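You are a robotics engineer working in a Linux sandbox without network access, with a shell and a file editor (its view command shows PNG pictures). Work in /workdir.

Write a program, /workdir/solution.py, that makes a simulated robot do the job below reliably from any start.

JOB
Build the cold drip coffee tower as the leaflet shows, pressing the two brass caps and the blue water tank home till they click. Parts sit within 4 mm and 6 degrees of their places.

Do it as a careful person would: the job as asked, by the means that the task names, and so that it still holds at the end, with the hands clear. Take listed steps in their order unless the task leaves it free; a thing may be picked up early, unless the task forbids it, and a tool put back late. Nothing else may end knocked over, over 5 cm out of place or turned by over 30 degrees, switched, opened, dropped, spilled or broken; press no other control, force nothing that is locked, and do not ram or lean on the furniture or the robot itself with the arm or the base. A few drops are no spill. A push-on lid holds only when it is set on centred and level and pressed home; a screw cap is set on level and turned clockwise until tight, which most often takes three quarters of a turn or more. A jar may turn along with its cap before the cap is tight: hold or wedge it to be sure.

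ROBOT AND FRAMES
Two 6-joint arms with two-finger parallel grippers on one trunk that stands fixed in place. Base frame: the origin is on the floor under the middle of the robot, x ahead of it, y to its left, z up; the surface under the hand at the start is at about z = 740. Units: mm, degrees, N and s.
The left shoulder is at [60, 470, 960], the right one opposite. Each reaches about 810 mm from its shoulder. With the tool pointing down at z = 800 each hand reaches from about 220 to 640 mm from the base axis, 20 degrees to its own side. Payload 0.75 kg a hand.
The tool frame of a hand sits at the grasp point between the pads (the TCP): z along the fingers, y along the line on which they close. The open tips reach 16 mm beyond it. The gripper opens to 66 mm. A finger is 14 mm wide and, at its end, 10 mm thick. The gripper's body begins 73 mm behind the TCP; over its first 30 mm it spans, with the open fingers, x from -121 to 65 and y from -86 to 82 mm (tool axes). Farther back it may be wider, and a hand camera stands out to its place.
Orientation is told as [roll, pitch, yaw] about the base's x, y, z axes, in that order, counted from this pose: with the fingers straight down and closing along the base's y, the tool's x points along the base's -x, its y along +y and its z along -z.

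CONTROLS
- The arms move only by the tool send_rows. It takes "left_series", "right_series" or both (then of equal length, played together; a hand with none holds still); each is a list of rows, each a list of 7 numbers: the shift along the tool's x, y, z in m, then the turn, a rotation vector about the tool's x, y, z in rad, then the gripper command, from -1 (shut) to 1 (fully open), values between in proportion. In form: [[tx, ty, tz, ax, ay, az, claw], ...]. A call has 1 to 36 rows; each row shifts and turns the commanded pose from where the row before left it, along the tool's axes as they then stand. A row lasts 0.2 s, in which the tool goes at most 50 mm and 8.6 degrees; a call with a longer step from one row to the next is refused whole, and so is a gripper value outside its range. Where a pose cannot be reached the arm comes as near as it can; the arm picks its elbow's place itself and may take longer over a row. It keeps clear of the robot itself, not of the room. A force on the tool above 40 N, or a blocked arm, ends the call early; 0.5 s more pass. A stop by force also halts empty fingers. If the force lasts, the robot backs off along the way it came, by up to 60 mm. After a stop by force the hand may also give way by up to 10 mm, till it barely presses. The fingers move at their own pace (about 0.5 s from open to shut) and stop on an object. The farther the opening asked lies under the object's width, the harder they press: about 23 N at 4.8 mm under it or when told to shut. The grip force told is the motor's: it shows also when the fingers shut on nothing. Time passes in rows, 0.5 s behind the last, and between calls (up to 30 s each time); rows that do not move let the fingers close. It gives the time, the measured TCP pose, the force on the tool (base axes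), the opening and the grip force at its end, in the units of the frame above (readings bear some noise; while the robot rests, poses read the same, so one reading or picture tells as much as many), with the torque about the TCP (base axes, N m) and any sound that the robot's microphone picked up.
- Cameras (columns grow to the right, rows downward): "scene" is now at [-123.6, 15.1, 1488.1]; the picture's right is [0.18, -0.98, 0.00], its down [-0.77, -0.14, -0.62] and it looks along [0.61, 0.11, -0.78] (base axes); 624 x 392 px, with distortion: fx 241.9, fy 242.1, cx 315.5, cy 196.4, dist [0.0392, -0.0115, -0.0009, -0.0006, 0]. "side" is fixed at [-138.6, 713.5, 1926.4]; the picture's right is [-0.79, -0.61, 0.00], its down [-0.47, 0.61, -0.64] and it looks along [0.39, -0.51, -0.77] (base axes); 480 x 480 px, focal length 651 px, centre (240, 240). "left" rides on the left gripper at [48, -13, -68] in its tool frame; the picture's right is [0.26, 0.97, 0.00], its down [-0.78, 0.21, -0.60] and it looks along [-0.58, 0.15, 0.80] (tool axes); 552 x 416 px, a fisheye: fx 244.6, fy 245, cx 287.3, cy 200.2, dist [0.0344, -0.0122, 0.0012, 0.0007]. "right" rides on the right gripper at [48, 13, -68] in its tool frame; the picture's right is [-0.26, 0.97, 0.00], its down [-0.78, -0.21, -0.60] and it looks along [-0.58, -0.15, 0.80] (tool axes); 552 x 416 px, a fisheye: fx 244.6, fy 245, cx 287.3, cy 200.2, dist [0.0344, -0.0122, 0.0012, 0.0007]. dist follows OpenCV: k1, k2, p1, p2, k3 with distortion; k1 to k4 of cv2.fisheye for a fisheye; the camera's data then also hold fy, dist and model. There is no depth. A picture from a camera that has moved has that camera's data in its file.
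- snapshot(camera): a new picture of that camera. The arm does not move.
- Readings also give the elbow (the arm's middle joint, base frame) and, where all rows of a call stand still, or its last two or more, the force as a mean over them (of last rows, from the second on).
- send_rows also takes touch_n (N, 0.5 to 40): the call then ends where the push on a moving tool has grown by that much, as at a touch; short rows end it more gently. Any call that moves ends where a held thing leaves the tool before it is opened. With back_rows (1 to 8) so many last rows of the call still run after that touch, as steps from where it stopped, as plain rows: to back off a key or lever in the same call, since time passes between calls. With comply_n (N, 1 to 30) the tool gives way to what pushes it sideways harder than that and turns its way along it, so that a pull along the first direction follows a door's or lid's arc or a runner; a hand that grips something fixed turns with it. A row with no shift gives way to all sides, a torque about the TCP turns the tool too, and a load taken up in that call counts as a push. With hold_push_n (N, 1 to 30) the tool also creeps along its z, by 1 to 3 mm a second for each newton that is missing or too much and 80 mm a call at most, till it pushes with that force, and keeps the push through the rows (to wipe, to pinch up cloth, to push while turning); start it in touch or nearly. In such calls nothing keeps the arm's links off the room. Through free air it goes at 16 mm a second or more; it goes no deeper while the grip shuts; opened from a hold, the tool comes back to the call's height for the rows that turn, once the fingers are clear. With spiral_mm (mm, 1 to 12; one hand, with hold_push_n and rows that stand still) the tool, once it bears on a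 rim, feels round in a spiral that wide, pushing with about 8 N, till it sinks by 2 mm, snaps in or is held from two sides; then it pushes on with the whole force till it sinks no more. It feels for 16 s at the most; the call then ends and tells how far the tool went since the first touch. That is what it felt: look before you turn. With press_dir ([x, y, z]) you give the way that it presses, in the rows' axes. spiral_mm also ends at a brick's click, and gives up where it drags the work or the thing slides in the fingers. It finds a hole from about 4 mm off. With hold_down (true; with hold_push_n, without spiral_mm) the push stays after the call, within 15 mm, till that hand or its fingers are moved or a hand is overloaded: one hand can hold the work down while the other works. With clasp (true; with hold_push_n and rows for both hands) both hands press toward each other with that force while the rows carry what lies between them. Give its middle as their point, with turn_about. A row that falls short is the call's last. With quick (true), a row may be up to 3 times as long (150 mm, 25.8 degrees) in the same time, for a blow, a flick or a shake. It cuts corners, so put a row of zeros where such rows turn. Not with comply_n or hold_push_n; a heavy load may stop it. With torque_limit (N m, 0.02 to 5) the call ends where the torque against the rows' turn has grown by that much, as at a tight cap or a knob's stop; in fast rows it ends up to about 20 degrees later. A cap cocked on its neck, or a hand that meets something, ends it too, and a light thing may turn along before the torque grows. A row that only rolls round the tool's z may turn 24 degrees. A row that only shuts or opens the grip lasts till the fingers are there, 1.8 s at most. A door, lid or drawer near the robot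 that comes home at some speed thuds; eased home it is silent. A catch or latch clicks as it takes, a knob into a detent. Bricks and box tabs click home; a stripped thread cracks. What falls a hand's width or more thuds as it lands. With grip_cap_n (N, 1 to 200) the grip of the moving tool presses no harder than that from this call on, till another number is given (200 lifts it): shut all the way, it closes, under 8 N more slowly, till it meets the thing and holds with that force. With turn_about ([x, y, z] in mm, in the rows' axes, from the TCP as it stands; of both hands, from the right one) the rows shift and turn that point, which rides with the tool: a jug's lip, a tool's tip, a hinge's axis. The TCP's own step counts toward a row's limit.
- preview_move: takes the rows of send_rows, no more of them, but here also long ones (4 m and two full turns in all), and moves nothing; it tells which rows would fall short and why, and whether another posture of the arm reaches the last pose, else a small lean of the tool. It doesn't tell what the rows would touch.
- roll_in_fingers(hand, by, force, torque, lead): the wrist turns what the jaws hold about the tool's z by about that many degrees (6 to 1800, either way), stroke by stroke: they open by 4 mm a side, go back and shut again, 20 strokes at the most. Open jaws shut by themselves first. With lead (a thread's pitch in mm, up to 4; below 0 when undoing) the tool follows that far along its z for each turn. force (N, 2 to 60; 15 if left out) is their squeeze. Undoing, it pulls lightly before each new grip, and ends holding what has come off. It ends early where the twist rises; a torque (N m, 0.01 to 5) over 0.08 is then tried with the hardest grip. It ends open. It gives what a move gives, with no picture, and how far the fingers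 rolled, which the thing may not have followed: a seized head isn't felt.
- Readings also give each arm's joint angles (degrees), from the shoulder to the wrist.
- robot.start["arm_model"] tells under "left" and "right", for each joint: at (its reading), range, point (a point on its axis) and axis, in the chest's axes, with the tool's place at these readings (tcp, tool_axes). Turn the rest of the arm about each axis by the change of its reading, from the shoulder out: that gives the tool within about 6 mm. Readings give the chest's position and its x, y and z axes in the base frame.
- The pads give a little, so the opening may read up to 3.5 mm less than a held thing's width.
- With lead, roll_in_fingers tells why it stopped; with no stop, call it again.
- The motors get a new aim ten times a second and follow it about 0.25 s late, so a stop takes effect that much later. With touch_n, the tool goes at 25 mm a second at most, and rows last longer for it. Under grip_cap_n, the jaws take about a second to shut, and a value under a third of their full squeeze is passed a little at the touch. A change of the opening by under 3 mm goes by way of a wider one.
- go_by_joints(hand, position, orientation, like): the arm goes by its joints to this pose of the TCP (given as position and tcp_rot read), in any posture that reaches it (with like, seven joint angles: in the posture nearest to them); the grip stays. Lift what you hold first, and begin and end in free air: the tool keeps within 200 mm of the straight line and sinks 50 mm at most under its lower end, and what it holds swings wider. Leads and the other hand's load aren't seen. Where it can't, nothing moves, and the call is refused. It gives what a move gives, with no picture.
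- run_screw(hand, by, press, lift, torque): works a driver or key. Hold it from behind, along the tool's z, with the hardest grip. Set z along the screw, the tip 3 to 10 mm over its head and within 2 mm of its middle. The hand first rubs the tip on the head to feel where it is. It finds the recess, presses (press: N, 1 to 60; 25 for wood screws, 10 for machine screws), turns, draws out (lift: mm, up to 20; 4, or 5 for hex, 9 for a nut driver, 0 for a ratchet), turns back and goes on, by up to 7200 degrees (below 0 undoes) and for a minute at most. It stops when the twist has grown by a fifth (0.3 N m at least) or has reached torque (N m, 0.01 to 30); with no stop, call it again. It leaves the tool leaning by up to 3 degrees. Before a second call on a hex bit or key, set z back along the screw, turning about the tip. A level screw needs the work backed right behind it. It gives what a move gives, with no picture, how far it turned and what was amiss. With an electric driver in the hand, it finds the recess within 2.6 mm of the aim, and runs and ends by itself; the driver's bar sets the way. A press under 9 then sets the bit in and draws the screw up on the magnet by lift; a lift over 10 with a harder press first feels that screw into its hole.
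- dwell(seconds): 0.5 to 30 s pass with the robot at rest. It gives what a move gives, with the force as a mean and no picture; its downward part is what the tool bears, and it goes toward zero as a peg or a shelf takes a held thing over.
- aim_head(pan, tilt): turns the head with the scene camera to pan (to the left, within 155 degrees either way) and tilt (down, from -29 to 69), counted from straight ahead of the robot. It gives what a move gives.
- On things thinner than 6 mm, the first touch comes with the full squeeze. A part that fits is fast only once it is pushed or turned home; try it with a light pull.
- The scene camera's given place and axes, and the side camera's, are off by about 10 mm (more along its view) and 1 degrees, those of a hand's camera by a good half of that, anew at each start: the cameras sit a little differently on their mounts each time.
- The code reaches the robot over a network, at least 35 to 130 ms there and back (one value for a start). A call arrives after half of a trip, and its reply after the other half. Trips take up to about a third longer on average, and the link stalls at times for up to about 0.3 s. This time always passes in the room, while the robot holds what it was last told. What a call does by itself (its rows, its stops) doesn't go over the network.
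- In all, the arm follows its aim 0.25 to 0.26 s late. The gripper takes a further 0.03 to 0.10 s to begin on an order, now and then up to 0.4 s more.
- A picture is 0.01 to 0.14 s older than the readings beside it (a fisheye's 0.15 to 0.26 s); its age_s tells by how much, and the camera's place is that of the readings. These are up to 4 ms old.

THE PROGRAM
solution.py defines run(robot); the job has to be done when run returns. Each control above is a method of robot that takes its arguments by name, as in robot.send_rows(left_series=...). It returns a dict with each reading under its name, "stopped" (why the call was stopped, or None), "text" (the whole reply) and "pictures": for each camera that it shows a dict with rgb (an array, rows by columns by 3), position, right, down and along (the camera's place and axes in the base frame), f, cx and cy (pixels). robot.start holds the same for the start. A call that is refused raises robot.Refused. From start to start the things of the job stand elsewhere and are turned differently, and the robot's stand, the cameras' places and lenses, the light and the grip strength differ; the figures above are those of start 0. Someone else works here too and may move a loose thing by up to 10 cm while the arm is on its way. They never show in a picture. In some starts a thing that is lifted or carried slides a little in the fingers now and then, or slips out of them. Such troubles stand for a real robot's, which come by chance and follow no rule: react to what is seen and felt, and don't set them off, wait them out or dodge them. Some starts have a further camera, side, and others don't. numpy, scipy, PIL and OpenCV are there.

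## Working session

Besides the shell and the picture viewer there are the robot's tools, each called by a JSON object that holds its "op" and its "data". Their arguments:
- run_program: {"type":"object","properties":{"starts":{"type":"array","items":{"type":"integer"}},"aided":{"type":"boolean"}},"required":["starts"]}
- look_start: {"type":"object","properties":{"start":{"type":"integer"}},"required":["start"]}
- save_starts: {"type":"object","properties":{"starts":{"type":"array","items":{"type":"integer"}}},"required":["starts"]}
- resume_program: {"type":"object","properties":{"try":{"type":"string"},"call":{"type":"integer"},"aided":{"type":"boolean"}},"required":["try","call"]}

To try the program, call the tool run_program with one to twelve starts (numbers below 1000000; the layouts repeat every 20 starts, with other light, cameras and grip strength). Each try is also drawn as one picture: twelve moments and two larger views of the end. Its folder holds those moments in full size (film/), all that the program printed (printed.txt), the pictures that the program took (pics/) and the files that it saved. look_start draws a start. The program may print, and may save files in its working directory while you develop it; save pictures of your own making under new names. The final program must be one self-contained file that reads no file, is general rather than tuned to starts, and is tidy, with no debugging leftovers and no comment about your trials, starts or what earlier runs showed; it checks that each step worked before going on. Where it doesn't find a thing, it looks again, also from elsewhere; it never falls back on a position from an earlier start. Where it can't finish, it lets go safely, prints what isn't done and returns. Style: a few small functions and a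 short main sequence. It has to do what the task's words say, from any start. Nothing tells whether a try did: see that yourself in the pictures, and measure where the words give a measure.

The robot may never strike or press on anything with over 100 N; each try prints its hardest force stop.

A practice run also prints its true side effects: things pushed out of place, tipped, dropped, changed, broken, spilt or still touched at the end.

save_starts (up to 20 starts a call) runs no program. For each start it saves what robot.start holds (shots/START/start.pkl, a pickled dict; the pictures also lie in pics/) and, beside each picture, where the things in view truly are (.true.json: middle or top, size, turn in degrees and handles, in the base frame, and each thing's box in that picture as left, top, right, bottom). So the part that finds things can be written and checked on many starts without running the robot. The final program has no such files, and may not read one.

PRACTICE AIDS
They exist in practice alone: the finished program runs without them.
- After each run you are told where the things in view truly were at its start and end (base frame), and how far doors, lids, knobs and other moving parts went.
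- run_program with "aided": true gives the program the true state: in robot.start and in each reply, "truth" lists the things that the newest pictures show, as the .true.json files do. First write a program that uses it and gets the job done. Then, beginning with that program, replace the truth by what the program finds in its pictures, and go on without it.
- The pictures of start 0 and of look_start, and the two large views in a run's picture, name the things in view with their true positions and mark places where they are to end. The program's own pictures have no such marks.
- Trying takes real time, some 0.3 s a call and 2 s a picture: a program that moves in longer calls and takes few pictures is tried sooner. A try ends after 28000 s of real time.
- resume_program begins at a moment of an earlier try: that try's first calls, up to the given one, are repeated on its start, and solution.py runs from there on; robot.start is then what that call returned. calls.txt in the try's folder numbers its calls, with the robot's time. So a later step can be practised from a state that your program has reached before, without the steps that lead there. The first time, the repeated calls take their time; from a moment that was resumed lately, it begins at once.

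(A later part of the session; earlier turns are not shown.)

View /workdir/v/a.png

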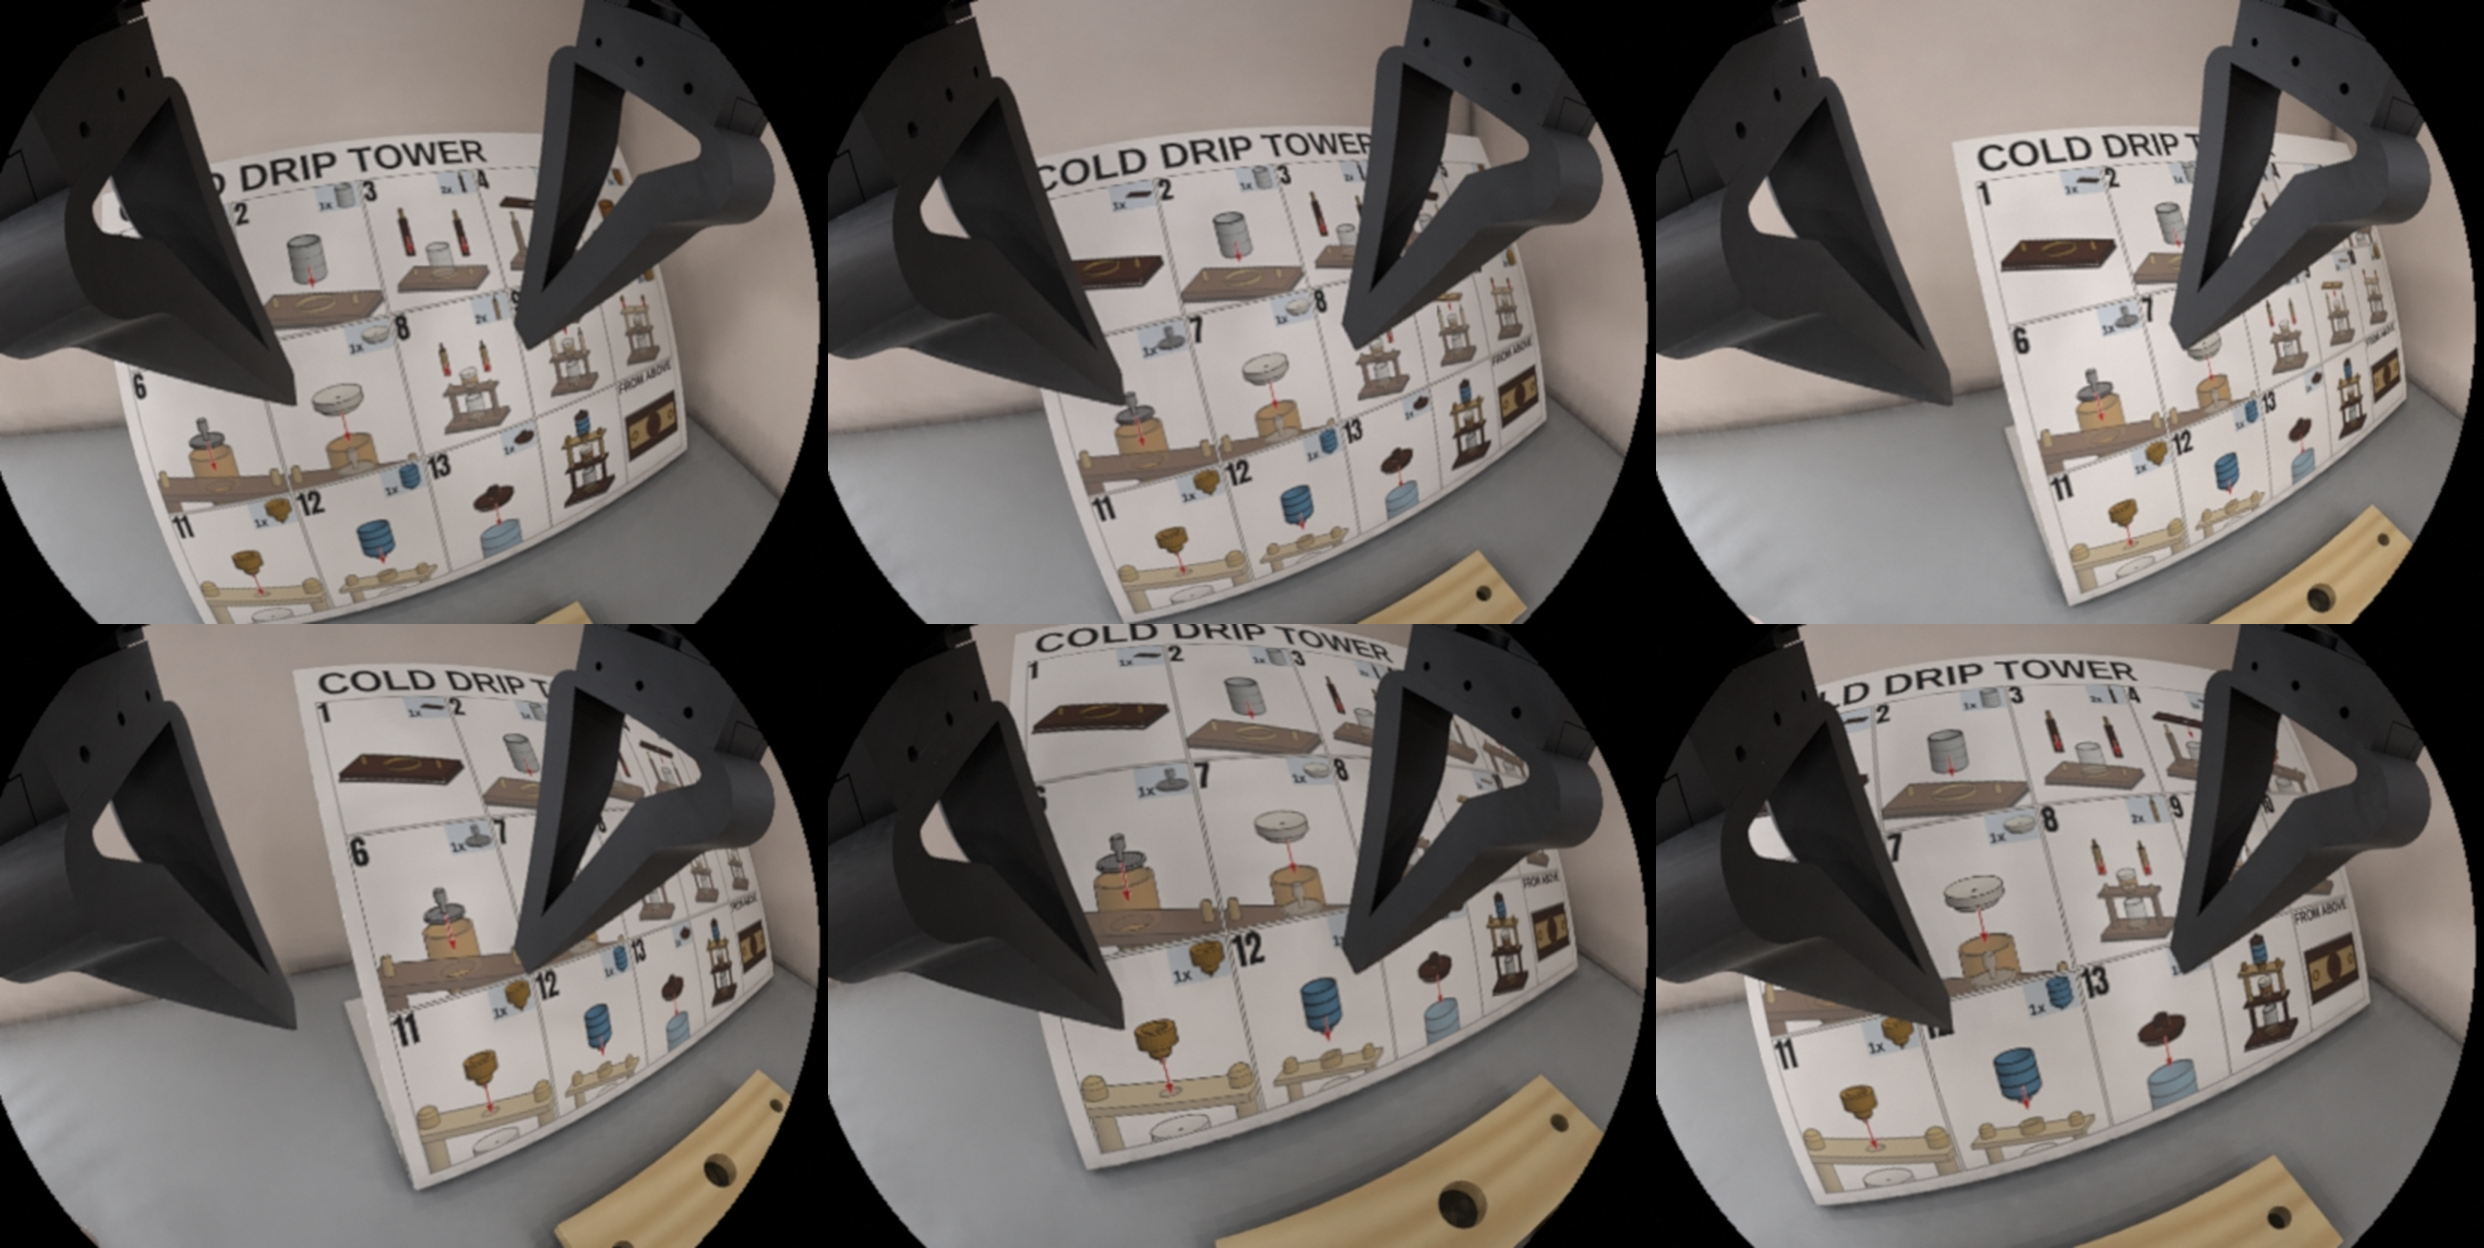

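```bash
cd /workdir; mkdir -p dev; cat > dev/kin.py <<'E'
import numpy as np
from scipy.spatial.transform import Rotation as Rot
R0=np.diag([-1.,1,-1])
def rot(rpy): return Rot.from_euler('xyz',rpy,degrees=True).as_matrix()@R0
def rpy(R): return Rot.from_matrix(R@R0).as_euler('xyz',degrees=True)
def ex(v): return Rot.from_rotvec(v).as_matrix()
def lg(R): return Rot.from_matrix(R).as_rotvec()
SG={'left':-1,'right':1}
L1=np.hypot(300,60);A1=np.arctan2(60,300);L2=300.;L3=200.
def Rx(a): c,s=np.cos(a),np.sin(a); return np.array([[1,0,0],[0,c,-s],[0,s,c]])
def Ry(a): c,s=np.cos(a),np.sin(a); return np.array([[c,0,s],[0,1,0],[-s,0,c]])
def Rz(a): c,s=np.cos(a),np.sin(a); return np.array([[c,-s,0],[s,c,0],[0,0,1]])
def q6(r,h):
    q=np.radians(np.array(r[h+'_joint angles']))[[0,1,3,4,5,6]]
    return q*np.array([SG[h],1,1,SG[h],1,SG[h]])
def fk(h,q,jac=False):
    S=np.array([60,-470.*SG[h],960])
    Ra=Rz(q[0]); Rb=Ra@Ry(q[1]); E=S+Rb@[60,0,300]
    Rc=Rb@Ry(q[2]-np.pi/2); W=E+Rc@[L2,0,0]
    Rd=Rc@Rx(q[3]); Re=Rd@Ry(q[4]); Rf=Re@Rx(q[5])
    p=W+Rf@[L3,0,0]; R=Rf@Ry(np.pi/2)
    if not jac: return p,R
    ax=[Ra[:,2],Rb[:,1],Rc[:,1],Rd[:,0],Re[:,1],Rf[:,0]]; pt=[S,S,E,W,W,W]
    return p,R,np.array([[*np.cross(a,p-o),*a] for a,o in zip(ax,pt)]).T
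def ik(h,p,R,q):
    q=q.copy()
    for _ in range(30):
        a,Ra,J=fk(h,q,True); e=np.r_[p-a,lg(R@Ra.T)]
        d=np.linalg.solve(J,e); q+=d*min(1,0.4/max(np.abs(d).max(),1e-9))
        if np.abs(d).max()<1e-7: break
    return q
E
cat > solution.py <<'E'
import sys; sys.path.insert(0,'/workdir/dev')
import numpy as np, pickle
from kin import *
def run(robot):
    log=[]; r=robot.start
    cmd={h:(np.array(r[h+'_position']),rot(r[h+'_tcp_rot'])) for h in SG}
    log.append((None,dict(cmd),{k:v for k,v in r.items() if k!='pictures'}))
    def rowsto(h,p,R,n):
        p0,Ra=cmd[h]; rv=lg(Ra.T@R); rows=[];Q=Ra
        for i in range(n):
            rows.append([*(Q.T@(p-p0)/n/1000),*(rv/n),1.0]); Q=Q@ex(rv/n)
        cmd[h]=(p,R); return rows
    def go(T,tag):
        n=max(int(max(np.linalg.norm(p-cmd[h][0])/25,np.degrees(np.linalg.norm(lg(cmd[h][1].T@R)))/6))+1 for h,(p,R) in T.items())
        r=robot.send_rows(**{h+'_series':rowsto(h,p,R,n) for h,(p,R) in T.items()})
        log.append((tag,dict(cmd),{k:v for k,v in r.items() if k!='pictures'}))
        if r['stopped']: print(r['stopped'])
        return r
    rng=np.random.default_rng(0)
    c={'left':np.array([450,220,1020.]),'right':np.array([450,-220,1020.])}
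    r=go({h:(c[h],rot([0,0,0])) for h in SG},'go')
    q0={h:ik(h,*cmd[h],q6(r,h)) for h in SG}
    for j in range(6):
        for d in [1,2,3,4,3.5,3,2.5,2,1.5,1,0,-1,-0.5,0,0.5,1,0]:
            go({h:fk(h,q0[h]+np.radians(d)*np.eye(6)[j]) for h in SG},('j',j,d))
    for k in range(8):
        T={h:(c[h]+rng.uniform(-1,1,3)*[130,80,70],rot(rng.uniform(-1,1,3)*[10,10,50])) for h in SG}
        go(T,'big')
        go(T,'still')
        for i in range(4):
            go({h:(cmd[h][0]+rng.uniform(-1,1,3)*12,cmd[h][1]) for h in SG},'small')
    pickle.dump(log,open('log.pkl','wb'))
E
python3 - <<'E'
import sys; sys.path.insert(0,'/workdir/dev')
from kin import *
import pickle
for s in range(6):
    r=pickle.load(open(f'/workdir/shots/{s}/start.pkl','rb'))
    for h in SG:
        p,R=fk(h,q6(r,h)); print(h,(p-r[h+'_position']).round(1),(rpy(R)-r[h+'_tcp_rot']).round(2), np.round(np.linalg.norm(np.diff(np.array(r['arm_model'][h]['point']+[r['arm_model'][h]['tcp']]),axis=0),axis=1),1), r['arm_model'][h]['point'][1])
E
```

```text
left [ 0.1 -0.5 -0.6] [ 0.02  0.05 -0.11] [ 48.    0.  305.9 200.  100.  104.8  95. ] [60.0, 470.0, 0.0]
right [ 0.1  0.1 -0.3] [-0.03 -0.03 -0.  ] [ 48.1   0.  305.9 199.9 100.1 104.8  95. ] [60.0, -470.0, 0.0]
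left [ 0.5 -0.3 -0.1] [-0.02  0.03 -0.1 ] [ 48.    0.  305.8 200.1 100.  104.7  95. ] [60.0, 470.0, 0.0]
right [ 0.1  0.2 -0.2] [0.03 0.01 0.09] [ 48.1   0.  305.9 200.  100.  104.7  95. ] [60.0, -470.0, 0.0]
left [ 0.1 -0.2 -0. ] [-0.06  0.05 -0.1 ] [ 48.    0.  305.8 200.  100.  104.7  95. ] [60.0, 470.0, 0.0]
right [ 0.4  0.1 -0.4] [-0.02  0.11  0.01] [ 48.1   0.  305.9 200.  100.  104.7  95. ] [60.0, -470.0, 0.0]
left [ 0.2 -0.1 -0.3] [0.02 0.1  0.  ] [ 48.1   0.  305.9 200.  100.  104.8  95. ] [60.0, 470.0, 0.0]
right [ 0.5  0.3 -0.5] [-0.04  0.05  0.09] [ 48.    0.  305.9 200.  100.  104.8  95. ] [60.0, -470.0, 0.0]
left [ 0.6 -0.4 -0.5] [-0.    0.09  0.  ] [ 48.    0.  305.9 200.1  99.9 104.8  95. ] [60.0, 470.0, 0.0]
right [ 0.5  0.2 -0.5] [ 0.02  0.07 -0.  ] [ 48.1   0.  305.9 199.9 100.  104.7  95. ] [60.0, -470.0, 0.0]
left [ 0.8  0.3 -0.3] [ 0.    0.07 -0.13] [ 48.1   0.  305.9 200.  100.  104.8  95. ] [60.0, 470.0, 0.0]
right [-0.1  0.5 -0.4] [0.08 0.08 0.1 ] [ 48.    0.  305.9 200.  100.  104.7  95. ] [60.0, -470.0, 0.0]
```

{"op": "run_program", "data": {"starts": [1]}}

```text
start 1: the program ran to its end; ended at 139 s after 151 calls; force stops 0; side effects: none; picture: runs/004_start1/film.png
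truly, at the start (base frame, mm): coffee tower base middle [369.0, 48.0, 759.0], turned -89.0 degrees; dark tower post middle [684.0, 285.0, 811.0], turned -115.0 degrees; pale tower post middle [635.0, 179.0, 802.0], turned -115.0 degrees; dark tower post middle [660.0, 232.0, 811.0], turned -115.0 degrees; pale tower post middle [611.0, 127.0, 802.0], turned -115.0 degrees; dark tower shelf middle [472.0, -329.0, 758.0], turned -85.0 degrees; pale tower shelf middle [562.0, -321.0, 758.0], turned -85.0 degrees; small glass beaker middle [395.0, -154.0, 775.0], turned -90.0 degrees; amber coffee funnel middle [586.0, 22.0, 770.0], turned 172.0 degrees; steel filter disc middle [379.0, 245.0, 754.0], turned -4.0 degrees; white drip dish middle [314.0, -152.0, 748.0], turned -92.0 degrees; brass drip nozzle middle [502.0, -97.0, 757.0], turned 140.0 degrees; wooden tank lid middle [482.0, 254.0, 753.0], turned 80.0 degrees; brass post cap middle [530.0, 79.0, 750.0], turned 172.0 degrees; brass post cap middle [493.0, -153.0, 750.0], turned 77.0 degrees; blue water tank middle [287.0, -288.0, 776.0], turned -41.0 degrees
truly, at the end (base frame, mm): coffee tower base middle [369.0, 48.0, 759.0], turned -89.0 degrees; dark tower post middle [684.0, 285.0, 811.0], turned -115.0 degrees; pale tower post middle [635.0, 179.0, 802.0], turned -115.0 degrees; dark tower post middle [660.0, 232.0, 811.0], turned -115.0 degrees; pale tower post middle [611.0, 127.0, 802.0], turned -115.0 degrees; dark tower shelf middle [472.0, -329.0, 758.0], turned -85.0 degrees; pale tower shelf middle [562.0, -321.0, 758.0], turned -85.0 degrees; small glass beaker middle [395.0, -154.0, 775.0], turned -90.0 degrees; amber coffee funnel middle [586.0, 22.0, 770.0], turned 172.0 degrees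; steel filter disc middle [379.0, 245.0, 754.0], turned -4.0 degrees; white drip dish middle [314.0, -152.0, 748.0], turned -92.0 degrees; brass drip nozzle middle [502.0, -97.0, 757.0], turned 140.0 degrees; wooden tank lid middle [482.0, 254.0, 753.0], turned 80.0 degrees; brass post cap middle [530.0, 79.0, 750.0], turned 172.0 degrees; brass post cap middle [493.0, -153.0, 750.0], turned 77.0 degrees; blue water tank middle [287.0, -288.0, 776.0], turned -41.0 degrees
```

```bash
cd /workdir; sed -i 's/L3=200\./L3=199.75/' dev/kin.py; cat > dev/an1.py <<'E'
import sys; sys.path.insert(0,'/workdir/dev')
from kin import *
import pickle
np.set_printoptions(suppress=True,linewidth=200,precision=2)
log=pickle.load(open(sys.argv[1],'rb'))
h='right'
for tag,cmd,r in log:
    q=ik(h,np.array(r[h+'_position']),rot(r[h+'_tcp_rot']),q6(r,h))
    qc=ik(h,*cmd[h],q)
    J=fk(h,q,True)[2]; tau=J[:3].T@np.array(r[h+'_force'])/1000+J[3:].T@np.array(r[h+'_moment'])
    if tag and tag[0]=='j':
        j=tag[1]; print(tag,'q %.2f'%np.degrees(q[j]),np.degrees(qc-q),tau)
    else: print(tag,np.degrees(q).round(1),np.degrees(qc-q),tau)
E
python3 dev/an1.py runs/004_start1/log.pkl | cut -c1-170 | awk 'NR<=128'
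```

```text
None [60.7 17.8 67.  -0.1 95.9 60.7] [ 0.  0. -0.  0.  0.  0.] [ 0.21 -0.17 -0.05  0.08  0.02 -0.04]
go [32.7 20.8 68.8  0.3 90.7 32.8] [-0.02  0.16  0.12 -0.3  -0.56 -0.12] [-0.32  1.02  3.03 -0.19  2.12  0.02]
('j', 0, 1) q 33.31 [ 0.35  0.16  0.19 -0.38 -0.58  0.04] [-0.08  0.24  2.18 -0.1   1.9   0.02]
('j', 0, 2) q 34.31 [ 0.35  0.13  0.24 -0.31 -0.29  0.05] [-0.08 -0.76 -0.24 -0.02  0.39  0.02]
('j', 0, 3) q 35.20 [ 0.46  0.11  0.24 -0.61 -0.2   0.15] [ 0.21  0.47  1.62 -0.    1.13 -0.04]
('j', 0, 4) q 36.38 [ 0.29  0.17  0.16 -0.48 -0.14  0.18] [-0.23  0.09  1.36 -0.15  1.1   0.02]
('j', 0, 3.5) q 36.17 [-0.01  0.11  0.27 -0.39 -0.25  0.18] [ 0.36  0.22  1.22  0.2   0.9  -0.02]
('j', 0, 3) q 35.54 [ 0.12  0.17  0.16 -0.61 -0.17  0.21] [0.08 0.61 1.52 0.01 0.93 0.03]
('j', 0, 2.5) q 35.13 [ 0.03  0.05  0.32 -0.67 -0.3   0.32] [-0.4   1.36  3.16 -0.17  1.72  0.01]
('j', 0, 2) q 34.72 [-0.06  0.08  0.22 -0.44 -0.25  0.34] [-0.36 -0.89 -1.75 -0.21 -0.8   0.  ]
('j', 0, 1.5) q 34.15 [ 0.01  0.06  0.14 -0.44 -0.15  0.3 ] [ 0.31 -1.   -1.08  0.18 -0.18 -0.05]
('j', 0, 1) q 33.50 [ 0.16  0.02  0.2  -0.72 -0.24  0.35] [-0.01 -0.28  0.2  -0.06  0.35  0.04]
('j', 0, 0) q 32.57 [ 0.09  0.01  0.19 -0.58 -0.19  0.38] [ 0.41 -0.95 -0.59  0.25  0.22 -0.01]
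('j', 0, -1) q 31.54 [ 0.12  0.01 -0.12 -0.61  0.26  0.32] [0.26 0.44 1.6  0.13 0.94 0.01]
('j', 0, -0.5) q 31.71 [ 0.45 -0.01 -0.08 -0.58  0.11  0.25] [ 0.1  -0.56 -0.91 -0.01 -0.29 -0.01]
('j', 0, 0) q 32.26 [ 0.4   0.04 -0.2  -0.53  0.26  0.1 ] [-0.08 -0.81 -1.11 -0.07 -0.3   0.01]
('j', 0, 0.5) q 32.74 [ 0.43 -0.02  0.09 -0.58 -0.05  0.12] [-0.46 -0.92 -1.27 -0.2  -0.4   0.  ]
('j', 0, 1) q 33.30 [ 0.36 -0.03  0.13 -0.55 -0.22  0.16] [-0.62  1.2   2.93 -0.32  1.65  0.01]
('j', 0, 0) q 32.60 [ 0.06 -0.03  0.08 -0.58 -0.04  0.26] [ 0.47 -0.62 -1.2   0.23 -0.55  0.03]
('j', 1, 1) q 21.60 [ 0.06  0.34  0.01 -0.51  0.03  0.27] [-0.17  0.03  1.54 -0.05  1.17  0.01]
('j', 1, 2) q 22.13 [ 0.13  0.81 -0.12 -0.61  0.17  0.34] [ 0.44 -1.2  -1.18  0.18 -0.12 -0.01]
('j', 1, 3) q 23.37 [ 0.1   0.57 -0.18 -0.56  0.23  0.32] [-0.19  0.49  1.88 -0.08  1.17 -0.04]
('j', 1, 4) q 24.43 [ 0.09  0.51 -0.06 -0.76  0.12  0.25] [ 0.25 -0.19  0.7   0.03  0.73 -0.01]
('j', 1, 3.5) q 24.40 [ 0.11  0.03 -0.15 -0.62  0.22  0.26] [ 0.18  0.09  0.06  0.12 -0.03 -0.05]
('j', 1, 3) q 24.43 [ 0.06 -0.49 -0.1  -0.54  0.13  0.22] [ 0.36  1.    1.46  0.09  0.52 -0.01]
('j', 1, 2.5) q 24.42 [ 0.15 -0.98 -0.13 -0.59  0.08  0.3 ] [ 0.13  1.36  0.5  -0.02 -0.35  0.01]
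('j', 1, 2) q 24.42 [ 0.19 -1.48 -0.09 -0.58  0.04  0.35] [-0.51  0.95 -0.58 -0.18 -1.1  -0.02]
('j', 1, 1.5) q 24.24 [ 0.15 -1.8  -0.11 -0.59 -0.12  0.3 ] [ 0.06  1.74  0.58 -0.   -0.58  0.02]
('j', 1, 1) q 23.52 [ 0.2  -1.58 -0.03 -0.63 -0.06  0.33] [ 0.18  0.48 -1.5   0.03 -1.34  0.03]
('j', 1, 0) q 22.55 [ 0.3  -1.61 -0.13 -0.76 -0.03  0.32] [ 0.02  0.87 -0.7  -0.04 -1.11  0.04]
('j', 1, -1) q 21.43 [ 0.3  -1.49 -0.09 -0.74 -0.02  0.29] [ 0.07  0.36 -1.74  0.1  -1.63 -0.03]
('j', 1, -0.5) q 21.18 [ 0.31 -0.74 -0.2  -0.74  0.2   0.31] [-0.26  0.4  -0.72 -0.15 -0.78  0.05]
('j', 1, 0) q 21.18 [ 0.31 -0.24 -0.18 -0.74  0.18  0.31] [ 0.34 -0.17 -0.34  0.08 -0.25 -0.05]
('j', 1, 0.5) q 21.21 [ 0.28  0.23 -0.12 -0.52  0.13  0.28] [-0.07  0.08  0.88 -0.    0.76 -0.04]
('j', 1, 1) q 21.23 [ 0.29  0.71 -0.11 -0.52  0.14  0.28] [-0.04 -1.07 -0.19 -0.04  0.62  0.  ]
('j', 1, 0) q 21.21 [ 0.31 -0.27 -0.04 -0.57 -0.04  0.31] [-0.18  0.46  0.71 -0.13  0.38  0.01]
('j', 2, 1) q 69.26 [ 0.28 -0.31  0.61 -0.54 -0.15  0.28] [ 0.03 -0.77 -1.77  0.02 -0.95  0.01]
('j', 2, 2) q 70.27 [ 0.31 -0.23  0.59 -0.57 -0.02  0.32] [-0.12 -0.67 -1.9  -0.07 -1.41 -0.03]
('j', 2, 3) q 71.54 [ 0.21 -0.29  0.33 -0.54 -0.13  0.25] [-0.15 -0.69 -2.03 -0.05 -1.12 -0.02]
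('j', 2, 4) q 72.29 [ 0.21 -0.3   0.58 -0.53 -0.09  0.28] [-0.41 -0.97 -1.69 -0.15 -1.02  0.03]
('j', 2, 3.5) q 72.36 [ 0.2  -0.27  0.   -0.53 -0.05  0.26] [-0.23 -0.17 -0.59 -0.13 -0.34 -0.05]
('j', 2, 3) q 72.33 [ 0.21 -0.29 -0.46 -0.56  0.07  0.28] [0.55 0.54 0.46 0.2  0.28 0.01]
('j', 2, 2.5) q 71.76 [ 0.19 -0.29 -0.39 -0.54  0.09  0.24] [-0.05  1.56  2.44 -0.08  1.03  0.03]
('j', 2, 2) q 71.14 [ 0.21 -0.26 -0.27 -0.58 -0.06  0.24] [-0.16  0.43  0.47 -0.13  0.37 -0.  ]
('j', 2, 1.5) q 71.00 [ 0.19 -0.25 -0.63 -0.56  0.01  0.22] [0.26 1.56 2.58 0.04 1.31 0.02]
('j', 2, 1) q 70.12 [ 0.22 -0.28 -0.25 -0.66 -0.07  0.23] [-0.14  1.02  1.41 -0.17  0.61 -0.01]
('j', 2, 0) q 69.06 [ 0.22 -0.3  -0.2  -0.6  -0.08  0.22] [0.57 0.48 0.97 0.19 0.61 0.  ]
('j', 2, -1) q 67.99 [ 0.23 -0.35 -0.12 -0.59 -0.16  0.32] [-0.03  1.13  2.38  0.02  1.21  0.02]
('j', 2, -0.5) q 68.29 [ 0.26 -0.3   0.07 -0.65  0.01  0.35] [-0.42 -0.56 -1.46 -0.2  -0.82  0.01]
('j', 2, 0) q 68.45 [ 0.22 -0.26  0.42 -0.56  0.08  0.32] [ 0.11 -1.27 -2.12  0.09 -1.29  0.03]
('j', 2, 0.5) q 69.40 [ 0.2  -0.29 -0.03 -0.57  0.12  0.2 ] [-0.4  -1.11 -2.34 -0.23 -1.18  0.02]
('j', 2, 1) q 69.43 [ 0.18 -0.3   0.44 -0.54  0.01  0.18] [-0.03 -0.79 -0.94 -0.04 -0.51 -0.02]
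('j', 2, 0) q 69.26 [ 0.22 -0.28 -0.39 -0.57 -0.03  0.22] [ 0.16  0.95  1.44  0.    0.87 -0.01]
('j', 3, 1) q 1.35 [ 0.23 -0.27 -0.32 -0.35  0.14  0.23] [ 0.26  0.01 -0.45  0.06 -0.2   0.01]
('j', 3, 2) q 2.46 [ 0.22 -0.29 -0.07 -0.46  0.02  0.2 ] [-0.46  1.09  2.59 -0.32  1.38  0.03]
('j', 3, 3) q 3.32 [ 0.25 -0.32  0.03 -0.32 -0.09  0.3 ] [ 0.06 -0.25 -0.13 -0.    0.08  0.  ]
('j', 3, 4) q 4.38 [ 0.2  -0.3   0.03 -0.38  0.09  0.22] [-0.11  0.57  0.87 -0.12  0.42 -0.01]
('j', 3, 3.5) q 4.35 [ 0.22 -0.34  0.11 -0.85 -0.09  0.23] [0.32 0.91 1.65 0.14 0.69 0.03]
('j', 3, 3) q 3.85 [ 0.24 -0.26 -0.05 -0.85  0.02  0.27] [-0.07 -0.46 -1.1   0.07 -0.59  0.03]
('j', 3, 2.5) q 3.35 [ 0.27 -0.23 -0.09 -0.85  0.07  0.33] [-0.37 -0.59 -1.42  0.   -0.76 -0.  ]
('j', 3, 2) q 2.82 [ 0.23 -0.33  0.05 -0.82 -0.05  0.19] [-0.13 -0.28 -1.21 -0.01 -0.73 -0.  ]
('j', 3, 1.5) q 2.32 [ 0.23 -0.27 -0.14 -0.82  0.12  0.2 ] [-0.21 -0.59 -2.19  0.01 -1.34 -0.  ]
('j', 3, 1) q 1.88 [ 0.26 -0.29 -0.11 -0.88  0.05  0.25] [-0.14  0.67  1.36 -0.    0.72  0.02]
('j', 3, 0) q 0.66 [ 0.23 -0.2  -0.2  -0.66  0.12  0.23] [-0.16  0.03 -0.31 -0.03 -0.25  0.  ]
('j', 3, -1) q 0.08 [ 0.24 -0.26 -0.14 -1.08  0.09  0.25] [-0.03 -0.32 -0.89  0.06 -0.47 -0.02]
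('j', 3, -0.5) q -0.15 [ 0.25 -0.3  -0.08 -0.35  0.04  0.25] [-0.41 -0.23 -1.25 -0.25 -0.82 -0.03]
('j', 3, 0) q 0.44 [ 0.21 -0.22 -0.22 -0.44  0.12  0.21] [-0.22  0.69  1.12 -0.17  0.46 -0.02]
('j', 3, 0.5) q 1.16 [ 0.21 -0.3  -0.1  -0.66  0.07  0.2 ] [0.4  0.06 0.1  0.11 0.1  0.02]
('j', 3, 1) q 1.16 [ 0.14 -0.3  -0.08 -0.16  0.05  0.13] [-0.06  0.44  0.52 -0.09  0.22 -0.04]
('j', 3, 0) q 0.74 [ 0.14 -0.21 -0.18 -0.74  0.15  0.24] [0.15 0.19 0.05 0.14 0.02 0.03]
('j', 4, 1) q 90.50 [ 0.25 -0.25 -0.09 -0.65  0.69  0.25] [ 0.08 -0.32 -0.9  -0.02 -0.78 -0.  ]
('j', 4, 2) q 91.74 [ 0.26 -0.25 -0.15 -0.65  0.45  0.26] [ 0.17 -0.08 -0.02  0.06 -0.17  0.04]
('j', 4, 3) q 92.80 [ 0.24 -0.23 -0.19 -0.63  0.39  0.25] [-0.32  0.1  -0.16 -0.13 -0.4   0.01]
('j', 4, 4) q 94.12 [ 0.24 -0.27 -0.05 -0.57  0.07  0.29] [-0.09  0.74  1.15 -0.04  0.33  0.03]
('j', 4, 3.5) q 93.43 [ 0.24 -0.25 -0.27 -0.61  0.26  0.27] [ 0.08 -0.01 -0.89 -0.01 -0.7   0.  ]
('j', 4, 3) q 93.09 [ 0.27 -0.23 -0.26 -0.62  0.1   0.19] [ 0.29 -0.26 -0.87  0.05 -0.39  0.02]
('j', 4, 2.5) q 92.91 [ 0.24 -0.26 -0.19 -0.6  -0.22  0.16] [-0.09  0.75  0.82 -0.09  0.46  0.03]
('j', 4, 2) q 92.48 [ 0.28 -0.23 -0.24 -0.69 -0.29  0.19] [ 0.16  0.45  1.   -0.    0.81  0.03]
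('j', 4, 1.5) q 92.06 [ 0.28 -0.22 -0.24 -0.64 -0.37  0.18] [0.17 0.39 1.41 0.01 1.13 0.02]
('j', 4, 1) q 91.67 [ 0.28 -0.25 -0.17 -0.74 -0.48  0.18] [ 0.04  1.21  2.52 -0.1   1.67 -0.02]
('j', 4, 0) q 90.51 [ 0.27 -0.19 -0.14 -0.65 -0.31  0.17] [ 0.37  0.64  0.57  0.2   0.33 -0.03]
('j', 4, -1) q 89.50 [ 0.27 -0.27  0.01 -0.67 -0.31  0.17] [ 0.03 -0.47 -0.81 -0.   -0.24 -0.01]
('j', 4, -0.5) q 89.41 [ 0.25 -0.25 -0.02 -0.62  0.28  0.15] [-0.23  0.33  0.33 -0.1  -0.09 -0.06]
('j', 4, 0) q 89.81 [ 0.17 -0.22 -0.06 -0.53  0.38  0.07] [-0.31  0.37 -0.07 -0.15 -0.46 -0.01]
('j', 4, 0.5) q 90.17 [ 0.22 -0.23 -0.05 -0.52  0.52  0.12] [ 0.1  -0.5  -1.47  0.06 -1.17  0.01]
('j', 4, 1) q 90.56 [ 0.2  -0.22 -0.08 -0.43  0.63  0.09] [ 0.32 -0.14 -1.02  0.15 -0.96 -0.  ]
('j', 4, 0) q 90.13 [ 0.22 -0.26 -0.06 -0.52  0.06  0.12] [ 0.01 -1.33 -2.44 -0.   -1.15  0.04]
('j', 5, 1) q 33.26 [ 0.2  -0.21 -0.15 -0.47  0.19  0.4 ] [ 0.24 -0.69 -1.41  0.05 -0.69 -0.04]
('j', 5, 2) q 34.13 [ 0.23 -0.27 -0.06 -0.53  0.09  0.53] [ 0.33 -0.7  -1.46  0.15 -0.74 -0.01]
('j', 5, 3) q 35.14 [ 0.22 -0.24 -0.12 -0.53  0.13  0.52] [ 0.18 -0.61 -1.11  0.03 -0.48 -0.05]
('j', 5, 4) q 36.03 [ 0.23 -0.22 -0.17 -0.54  0.17  0.63] [-0.1  -0.27 -1.05 -0.09 -0.6  -0.03]
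('j', 5, 3.5) q 36.03 [ 0.23 -0.22 -0.17 -0.54  0.17  0.13] [ 0.12 -0.5  -0.27 -0.02  0.09 -0.03]
('j', 5, 3) q 35.73 [ 0.23 -0.23 -0.17 -0.54  0.16 -0.07] [-0.16 -0.82 -1.48 -0.09 -0.69  0.02]
('j', 5, 2.5) q 35.13 [ 0.23 -0.23 -0.18 -0.53  0.17  0.03] [ 0.03 -0.69 -1.26 -0.06 -0.6   0.  ]
('j', 5, 2) q 34.63 [ 0.23 -0.23 -0.17 -0.53  0.17  0.03] [ 0.08 -0.3  -1.06  0.04 -0.64  0.04]
('j', 5, 1.5) q 34.23 [ 0.23 -0.21 -0.24 -0.53  0.2  -0.07] [-0.05 -0.67 -1.13 -0.04 -0.46  0.04]
('j', 5, 1) q 33.61 [ 0.25 -0.22 -0.24 -0.53  0.21  0.05] [-0.31 -0.28 -0.95 -0.15 -0.55  0.02]
('j', 5, 0) q 32.71 [ 0.25 -0.22 -0.23 -0.52  0.19 -0.05] [-0.15 -0.57 -1.14 -0.05 -0.57  0.06]
('j', 5, -1) q 31.70 [ 0.26 -0.22 -0.25 -0.52  0.21 -0.04] [ 0.38 -0.06 -0.88  0.11 -0.6   0.  ]
('j', 5, -0.5) q 31.90 [ 0.26 -0.22 -0.26 -0.52  0.21  0.26] [-0.01  0.03  0.15 -0.03  0.18 -0.03]
('j', 5, 0) q 32.31 [ 0.25 -0.23 -0.24 -0.52  0.21  0.35] [ 0.04  0.32  0.38 -0.03  0.2  -0.03]
('j', 5, 0.5) q 32.71 [ 0.25 -0.22 -0.23 -0.52  0.19  0.45] [ 0.13 -0.1   0.05  0.01  0.17 -0.03]
('j', 5, 1) q 33.11 [ 0.25 -0.22 -0.23 -0.52  0.2   0.55] [-0.03 -0.13 -0.07 -0.1   0.05 -0.03]
('j', 5, 0) q 32.71 [ 0.25 -0.22 -0.25 -0.52  0.21 -0.05] [-0.03 -0.42 -1.11 -0.04 -0.6   0.01]
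big [31.2 24.1 63.5  8.  84.9 80.9] [ 0.27  0.61 -0.99 -0.47  0.22  0.72] [-0.11  1.12  3.3  -0.29  2.56 -0.01]
still [31.2 24.2 63.3  8.1 85.  81. ] [ 0.3   0.51 -0.84 -0.56  0.16  0.63] [-0.16  1.23  3.2  -0.32  2.39 -0.01]
small [32.4 24.1 63.4  8.  84.8 82.2] [ 0.46  0.14 -0.37 -0.7   0.15  0.78] [ 0.22 -0.43  0.2   0.07  0.59 -0.03]
small [33.5 24.1 64.1  7.9 84.7 83.2] [ 0.45 -1.07  0.19 -0.69  0.01  0.74] [-0.75 -0.73 -2.99 -0.06 -2.1  -0.01]
small [33.4 25.4 59.9  7.9 86.5 83.3] [ 0.19  0.64 -1.08 -0.72  0.79  0.61] [ 0.35  1.39  3.49 -0.12  2.32 -0.01]
small [33.1 26.9 58.2  7.9 86.8 83.4] [ 0.15  0.28 -0.33 -0.66  0.35  0.22] [ 0.42  1.13  3.22 -0.03  2.24  0.01]
big [25.6 19.  77.4  7.2 78.3 12.1] [ 0.11 -1.5   0.17 -0.71 -0.41 -0.06] [-0.01 -0.32 -3.32  0.2  -2.28 -0.02]
still [25.4 18.8 77.7  7.2 78.1 11.6] [ 0.3  -1.35 -0.16 -0.74 -0.19  0.46] [-0.03 -0.32 -3.32  0.1  -2.24 -0.05]
small [26.6 18.7 79.7  7.2 76.  12.5] [ 0.55 -1.31  0.01 -0.88 -0.3   0.76] [ 0.04 -0.46 -3.34  0.18 -2.17 -0.01]
small [25.8 18.7 80.3  7.3 74.4 11.5] [ 0.13 -0.3   0.01 -0.76 -0.16  0.37] [-0.06 -1.01 -1.95  0.04 -0.82  0.01]
small [25.2 18.7 80.3  7.4 74.5 11. ] [ 0.12 -0.53 -0.47 -0.76  0.56  0.33] [-0.12  0.6  -0.25 -0.12 -0.69  0.  ]
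small [25.8 18.  80.3  7.3 75.7 11.6] [ 0.4  -1.55  0.1  -0.84  0.36  0.69] [-0.41  0.49 -2.24 -0.05 -2.17 -0.01]
big [ 25.5  49.2  17.    2.6 114.    1.8] [ 0.17 -1.01  0.   -2.71  1.35 -4.71] [ 0.02  0.01 -0.6   0.03 -1.02 -0.03]
still [ 25.6  49.4  16.9   2.5 113.8   1.8] [ 0.12 -1.16 -0.   -2.6   1.59 -4.71] [-0.29  0.25 -0.64 -0.03 -1.28 -0.01]
small [ 25.4  48.9  15.6   2.5 114.4   1.6] [-0.97 -0.17  0.   -2.61  1.89 -5.82] [-0.09  0.39  0.67  0.01  0.82 -0.01]
small [ 25.4  49.4  14.3   2.5 115.    1.6] [-0.26 -0.38  0.   -2.61  2.21 -5.15] [ 0.18 -0.52  0.35  0.12  1.1   0.  ]
small [ 25.   49.3  16.1   2.5 113.5   1.2] [-0.27 -0.38  0.   -2.59  2.09 -5.08] [ 0.11 -0.27  0.5   0.04  1.13  0.04]
small [ 24.9  49.9  15.    2.5 113.9   1.1] [-0.37 -1.2  -0.   -2.6   3.   -5.1 ] [-0.35 -0.54  0.06 -0.1   0.58  0.02]
big [ 28.1  35.5  45.    6.8 109.5  75.9] [ -0.58  19.73 -45.84  -2.43  26.58  -2.9 ] [-0.67 -0.54 -3.31 -0.17 -3.04  0.01]
still [ 28.1  35.5  44.9   6.9 109.5  76. ] [ -0.56  19.74 -45.84  -2.54  26.56  -3.01] [-0.38  0.57 -1.71 -0.12 -2.22  0.01]
small [ 27.7  34.4  48.1   6.9 107.7  75.5] [ -0.8   19.7  -45.84  -2.64  26.38  -3.28] [-0.06 -1.13 -3.58  0.18 -2.8   0.01]
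small [ 27.9  33.5  49.2   6.9 107.4  75.6] [ -0.57  19.76 -45.84  -2.55  26.4   -2.87] [-0.82 -0.65 -3.51 -0.13 -2.95  0.01]
small [ 28.8  33.7  47.5   6.9 108.2  76.6] [ -0.63  20.21 -45.84  -2.4   26.56  -2.98] [ 0.05  2.02  1.91 -0.21  0.52 -0.01]
small [ 29.5  34.   46.2   7.1 108.2  77.4] [ -0.74  21.49 -45.84  -2.43  26.23  -3.02] [-0.18  1.61  3.48 -0.3   2.76 -0.02]
```

```bash
cd /workdir; cat > dev/ctl.py <<'E'
import numpy as np, pickle, time
from kin import *
W=np.radians([0.17,1.05,0.42,0.25,0.35,0.25])
def plane(h,p,tilt,roll=0):
    a=np.arctan2(p[1]+470*SG[h],p[0]-60)
    return Rz(a)@Ry(-np.radians(tilt))@R0@Rz(np.radians(roll))
class Bot:
    def __init__(s,robot):
        s.robot=robot; s.r=robot.start; s.log=[]; s.q={}; s.qc={}; s.s={}; s.g={h:1.0 for h in SG}
        s.read(s.r)
        for h in SG: s.qc[h]=s.q[h].copy(); s.s[h]=np.zeros(6)
        s.truth=robot.start.get('truth'); s.rec('start',s.r)
    def rec(s,tag,r,**k):
        s.log.append(dict(tag=tag,r=r,q={h:s.q[h].copy() for h in SG},qc={h:s.qc[h].copy() for h in SG},wall=time.time(),**k))
    def read(s,r):
        s.r=r
        for h in SG: s.q[h]=ik(h,np.array(r[h+'_position']),rot(r[h+'_tcp_rot']),q6(r,h))
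    def pose(s,h): return fk(h,s.q[h])
    def rows(s,h,qs,g):
        p,R=fk(h,s.qc[h]); out=[]
        for q in qs:
            a,Q=fk(h,q); out.append([*(R.T@(a-p)/1000),*lg(R.T@Q),g]); p,R=a,Q
        return out
    def go(s,h,p,R,g=None,step=30,joint=False,tag='go',**kw):
        if g is not None: s.g[h]=g
        p=np.array(p,float); p0,Ra=s.pose(h); rv=lg(Ra.T@R)
        n=int(max(np.linalg.norm(p-p0)/step,np.degrees(np.linalg.norm(rv))/6))+1
        q=s.q[h]; st=s.s[h].copy(); off=s.qc[h]-q-st; qs=[]
        for i in range(1,n+1):
            qn=ik(h,p0+(p-p0)*i/n,Ra@ex(rv*i/n),q); d=qn-q
            st=np.where(np.abs(d)>np.radians(0.04),np.sign(d)*W,st)
            qs.append(qn+st+off); q=qn
        q0=s.q[h]; qc0=s.qc[h]
        r=s.robot.send_rows(**{h+'_series':s.rows(h,qs,s.g[h])},**kw)
        s.qc[h]=qs[-1]; s.read(r)
        s.s[h]=np.clip(s.qc[h]-s.q[h]-off,-W,W)
        s.rec(tag,r,h=h,aim=(p,R),qaim=q,n=n)
        if r['stopped']: print('STOP',r['stopped'])
        return r
    def snap(s,c,tag='snap'):
        r=s.robot.snapshot(camera=c); s.rec(tag,s.r,cam=c,pic=r['pictures'][c],truth=r.get('truth')); return r['pictures'][c]
    def save(s): pickle.dump(s.log,open('log.pkl','wb'))
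E
cat > solution.py <<'E'
import sys; sys.path.insert(0,'/workdir/dev')
from ctl import *
def run(robot):
    t0=time.time(); print(t0)
    b=Bot(robot); T={}
    print(robot.start['truth'] if not isinstance(robot.start['truth'],list) else robot.start['truth'][0])
    print(robot.preview_move(right_series=[[0,0,0.01,0,0,0,1]])['text'])
    def go(h,p,tilt,roll=0,g=1,snap=True):
        p=np.array(p,float); b.go(h,p,plane(h,p,tilt,roll),g)
        print(h,p,tilt,(b.pose(h)[0]-p).round(1),np.degrees(b.log[-1]['qaim']-b.q[h]).round(2))
        if snap: b.snap(h)
    try:
        go('left',[400,450,1050],10,snap=False)
        h='right'
        go(h,[287,-288,930],0); go(h,[287,-288,845],0); go(h,[287,-288,900],20,snap=False)
        go(h,[395,-154,900],0); go(h,[395,-154,845],0)
        go(h,[314,-152,850],0,snap=False); go(h,[314,-152,790],0);go(h,[314,-152,900],0,snap=False)
        go(h,[495,-120,900],10,snap=False); go(h,[497,-115,805],10); go(h,[497,-115,900],10,snap=False)
        go(h,[520,-325,860],0); go(h,[472,-329,810],0); go(h,[562,-321,810],0); go(h,[450,-325,1000],0,snap=False)
        h='left'
        go(h,[369,48,950],0); go(h,[369,48,850],0); go(h,[369,110,800],20);go(h,[369,110,900],20,snap=False)
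        go(h,[379,245,850],0,snap=False); go(h,[379,245,795],0); go(h,[379,245,800],30)
        go(h,[482,254,800],30);go(h,[482,254,900],30,snap=False)
        go(h,[530,79,900],35,snap=False); go(h,[530,79,800],35); go(h,[575,30,835],40); go(h,[575,30,920],40)
        go(h,[620,190,930],35); go(h,[660,232,900],35);go(h,[611,127,880],35); go(h,[560,200,920],35,snap=False)
        go(h,[400,100,1000],20,snap=False)
        go('right',[400,-170,950],55)
        b.snap('left'); b.snap('scene')
    finally:
        b.save(); print(time.time()-t0)
E
```

```text
(no output)
```

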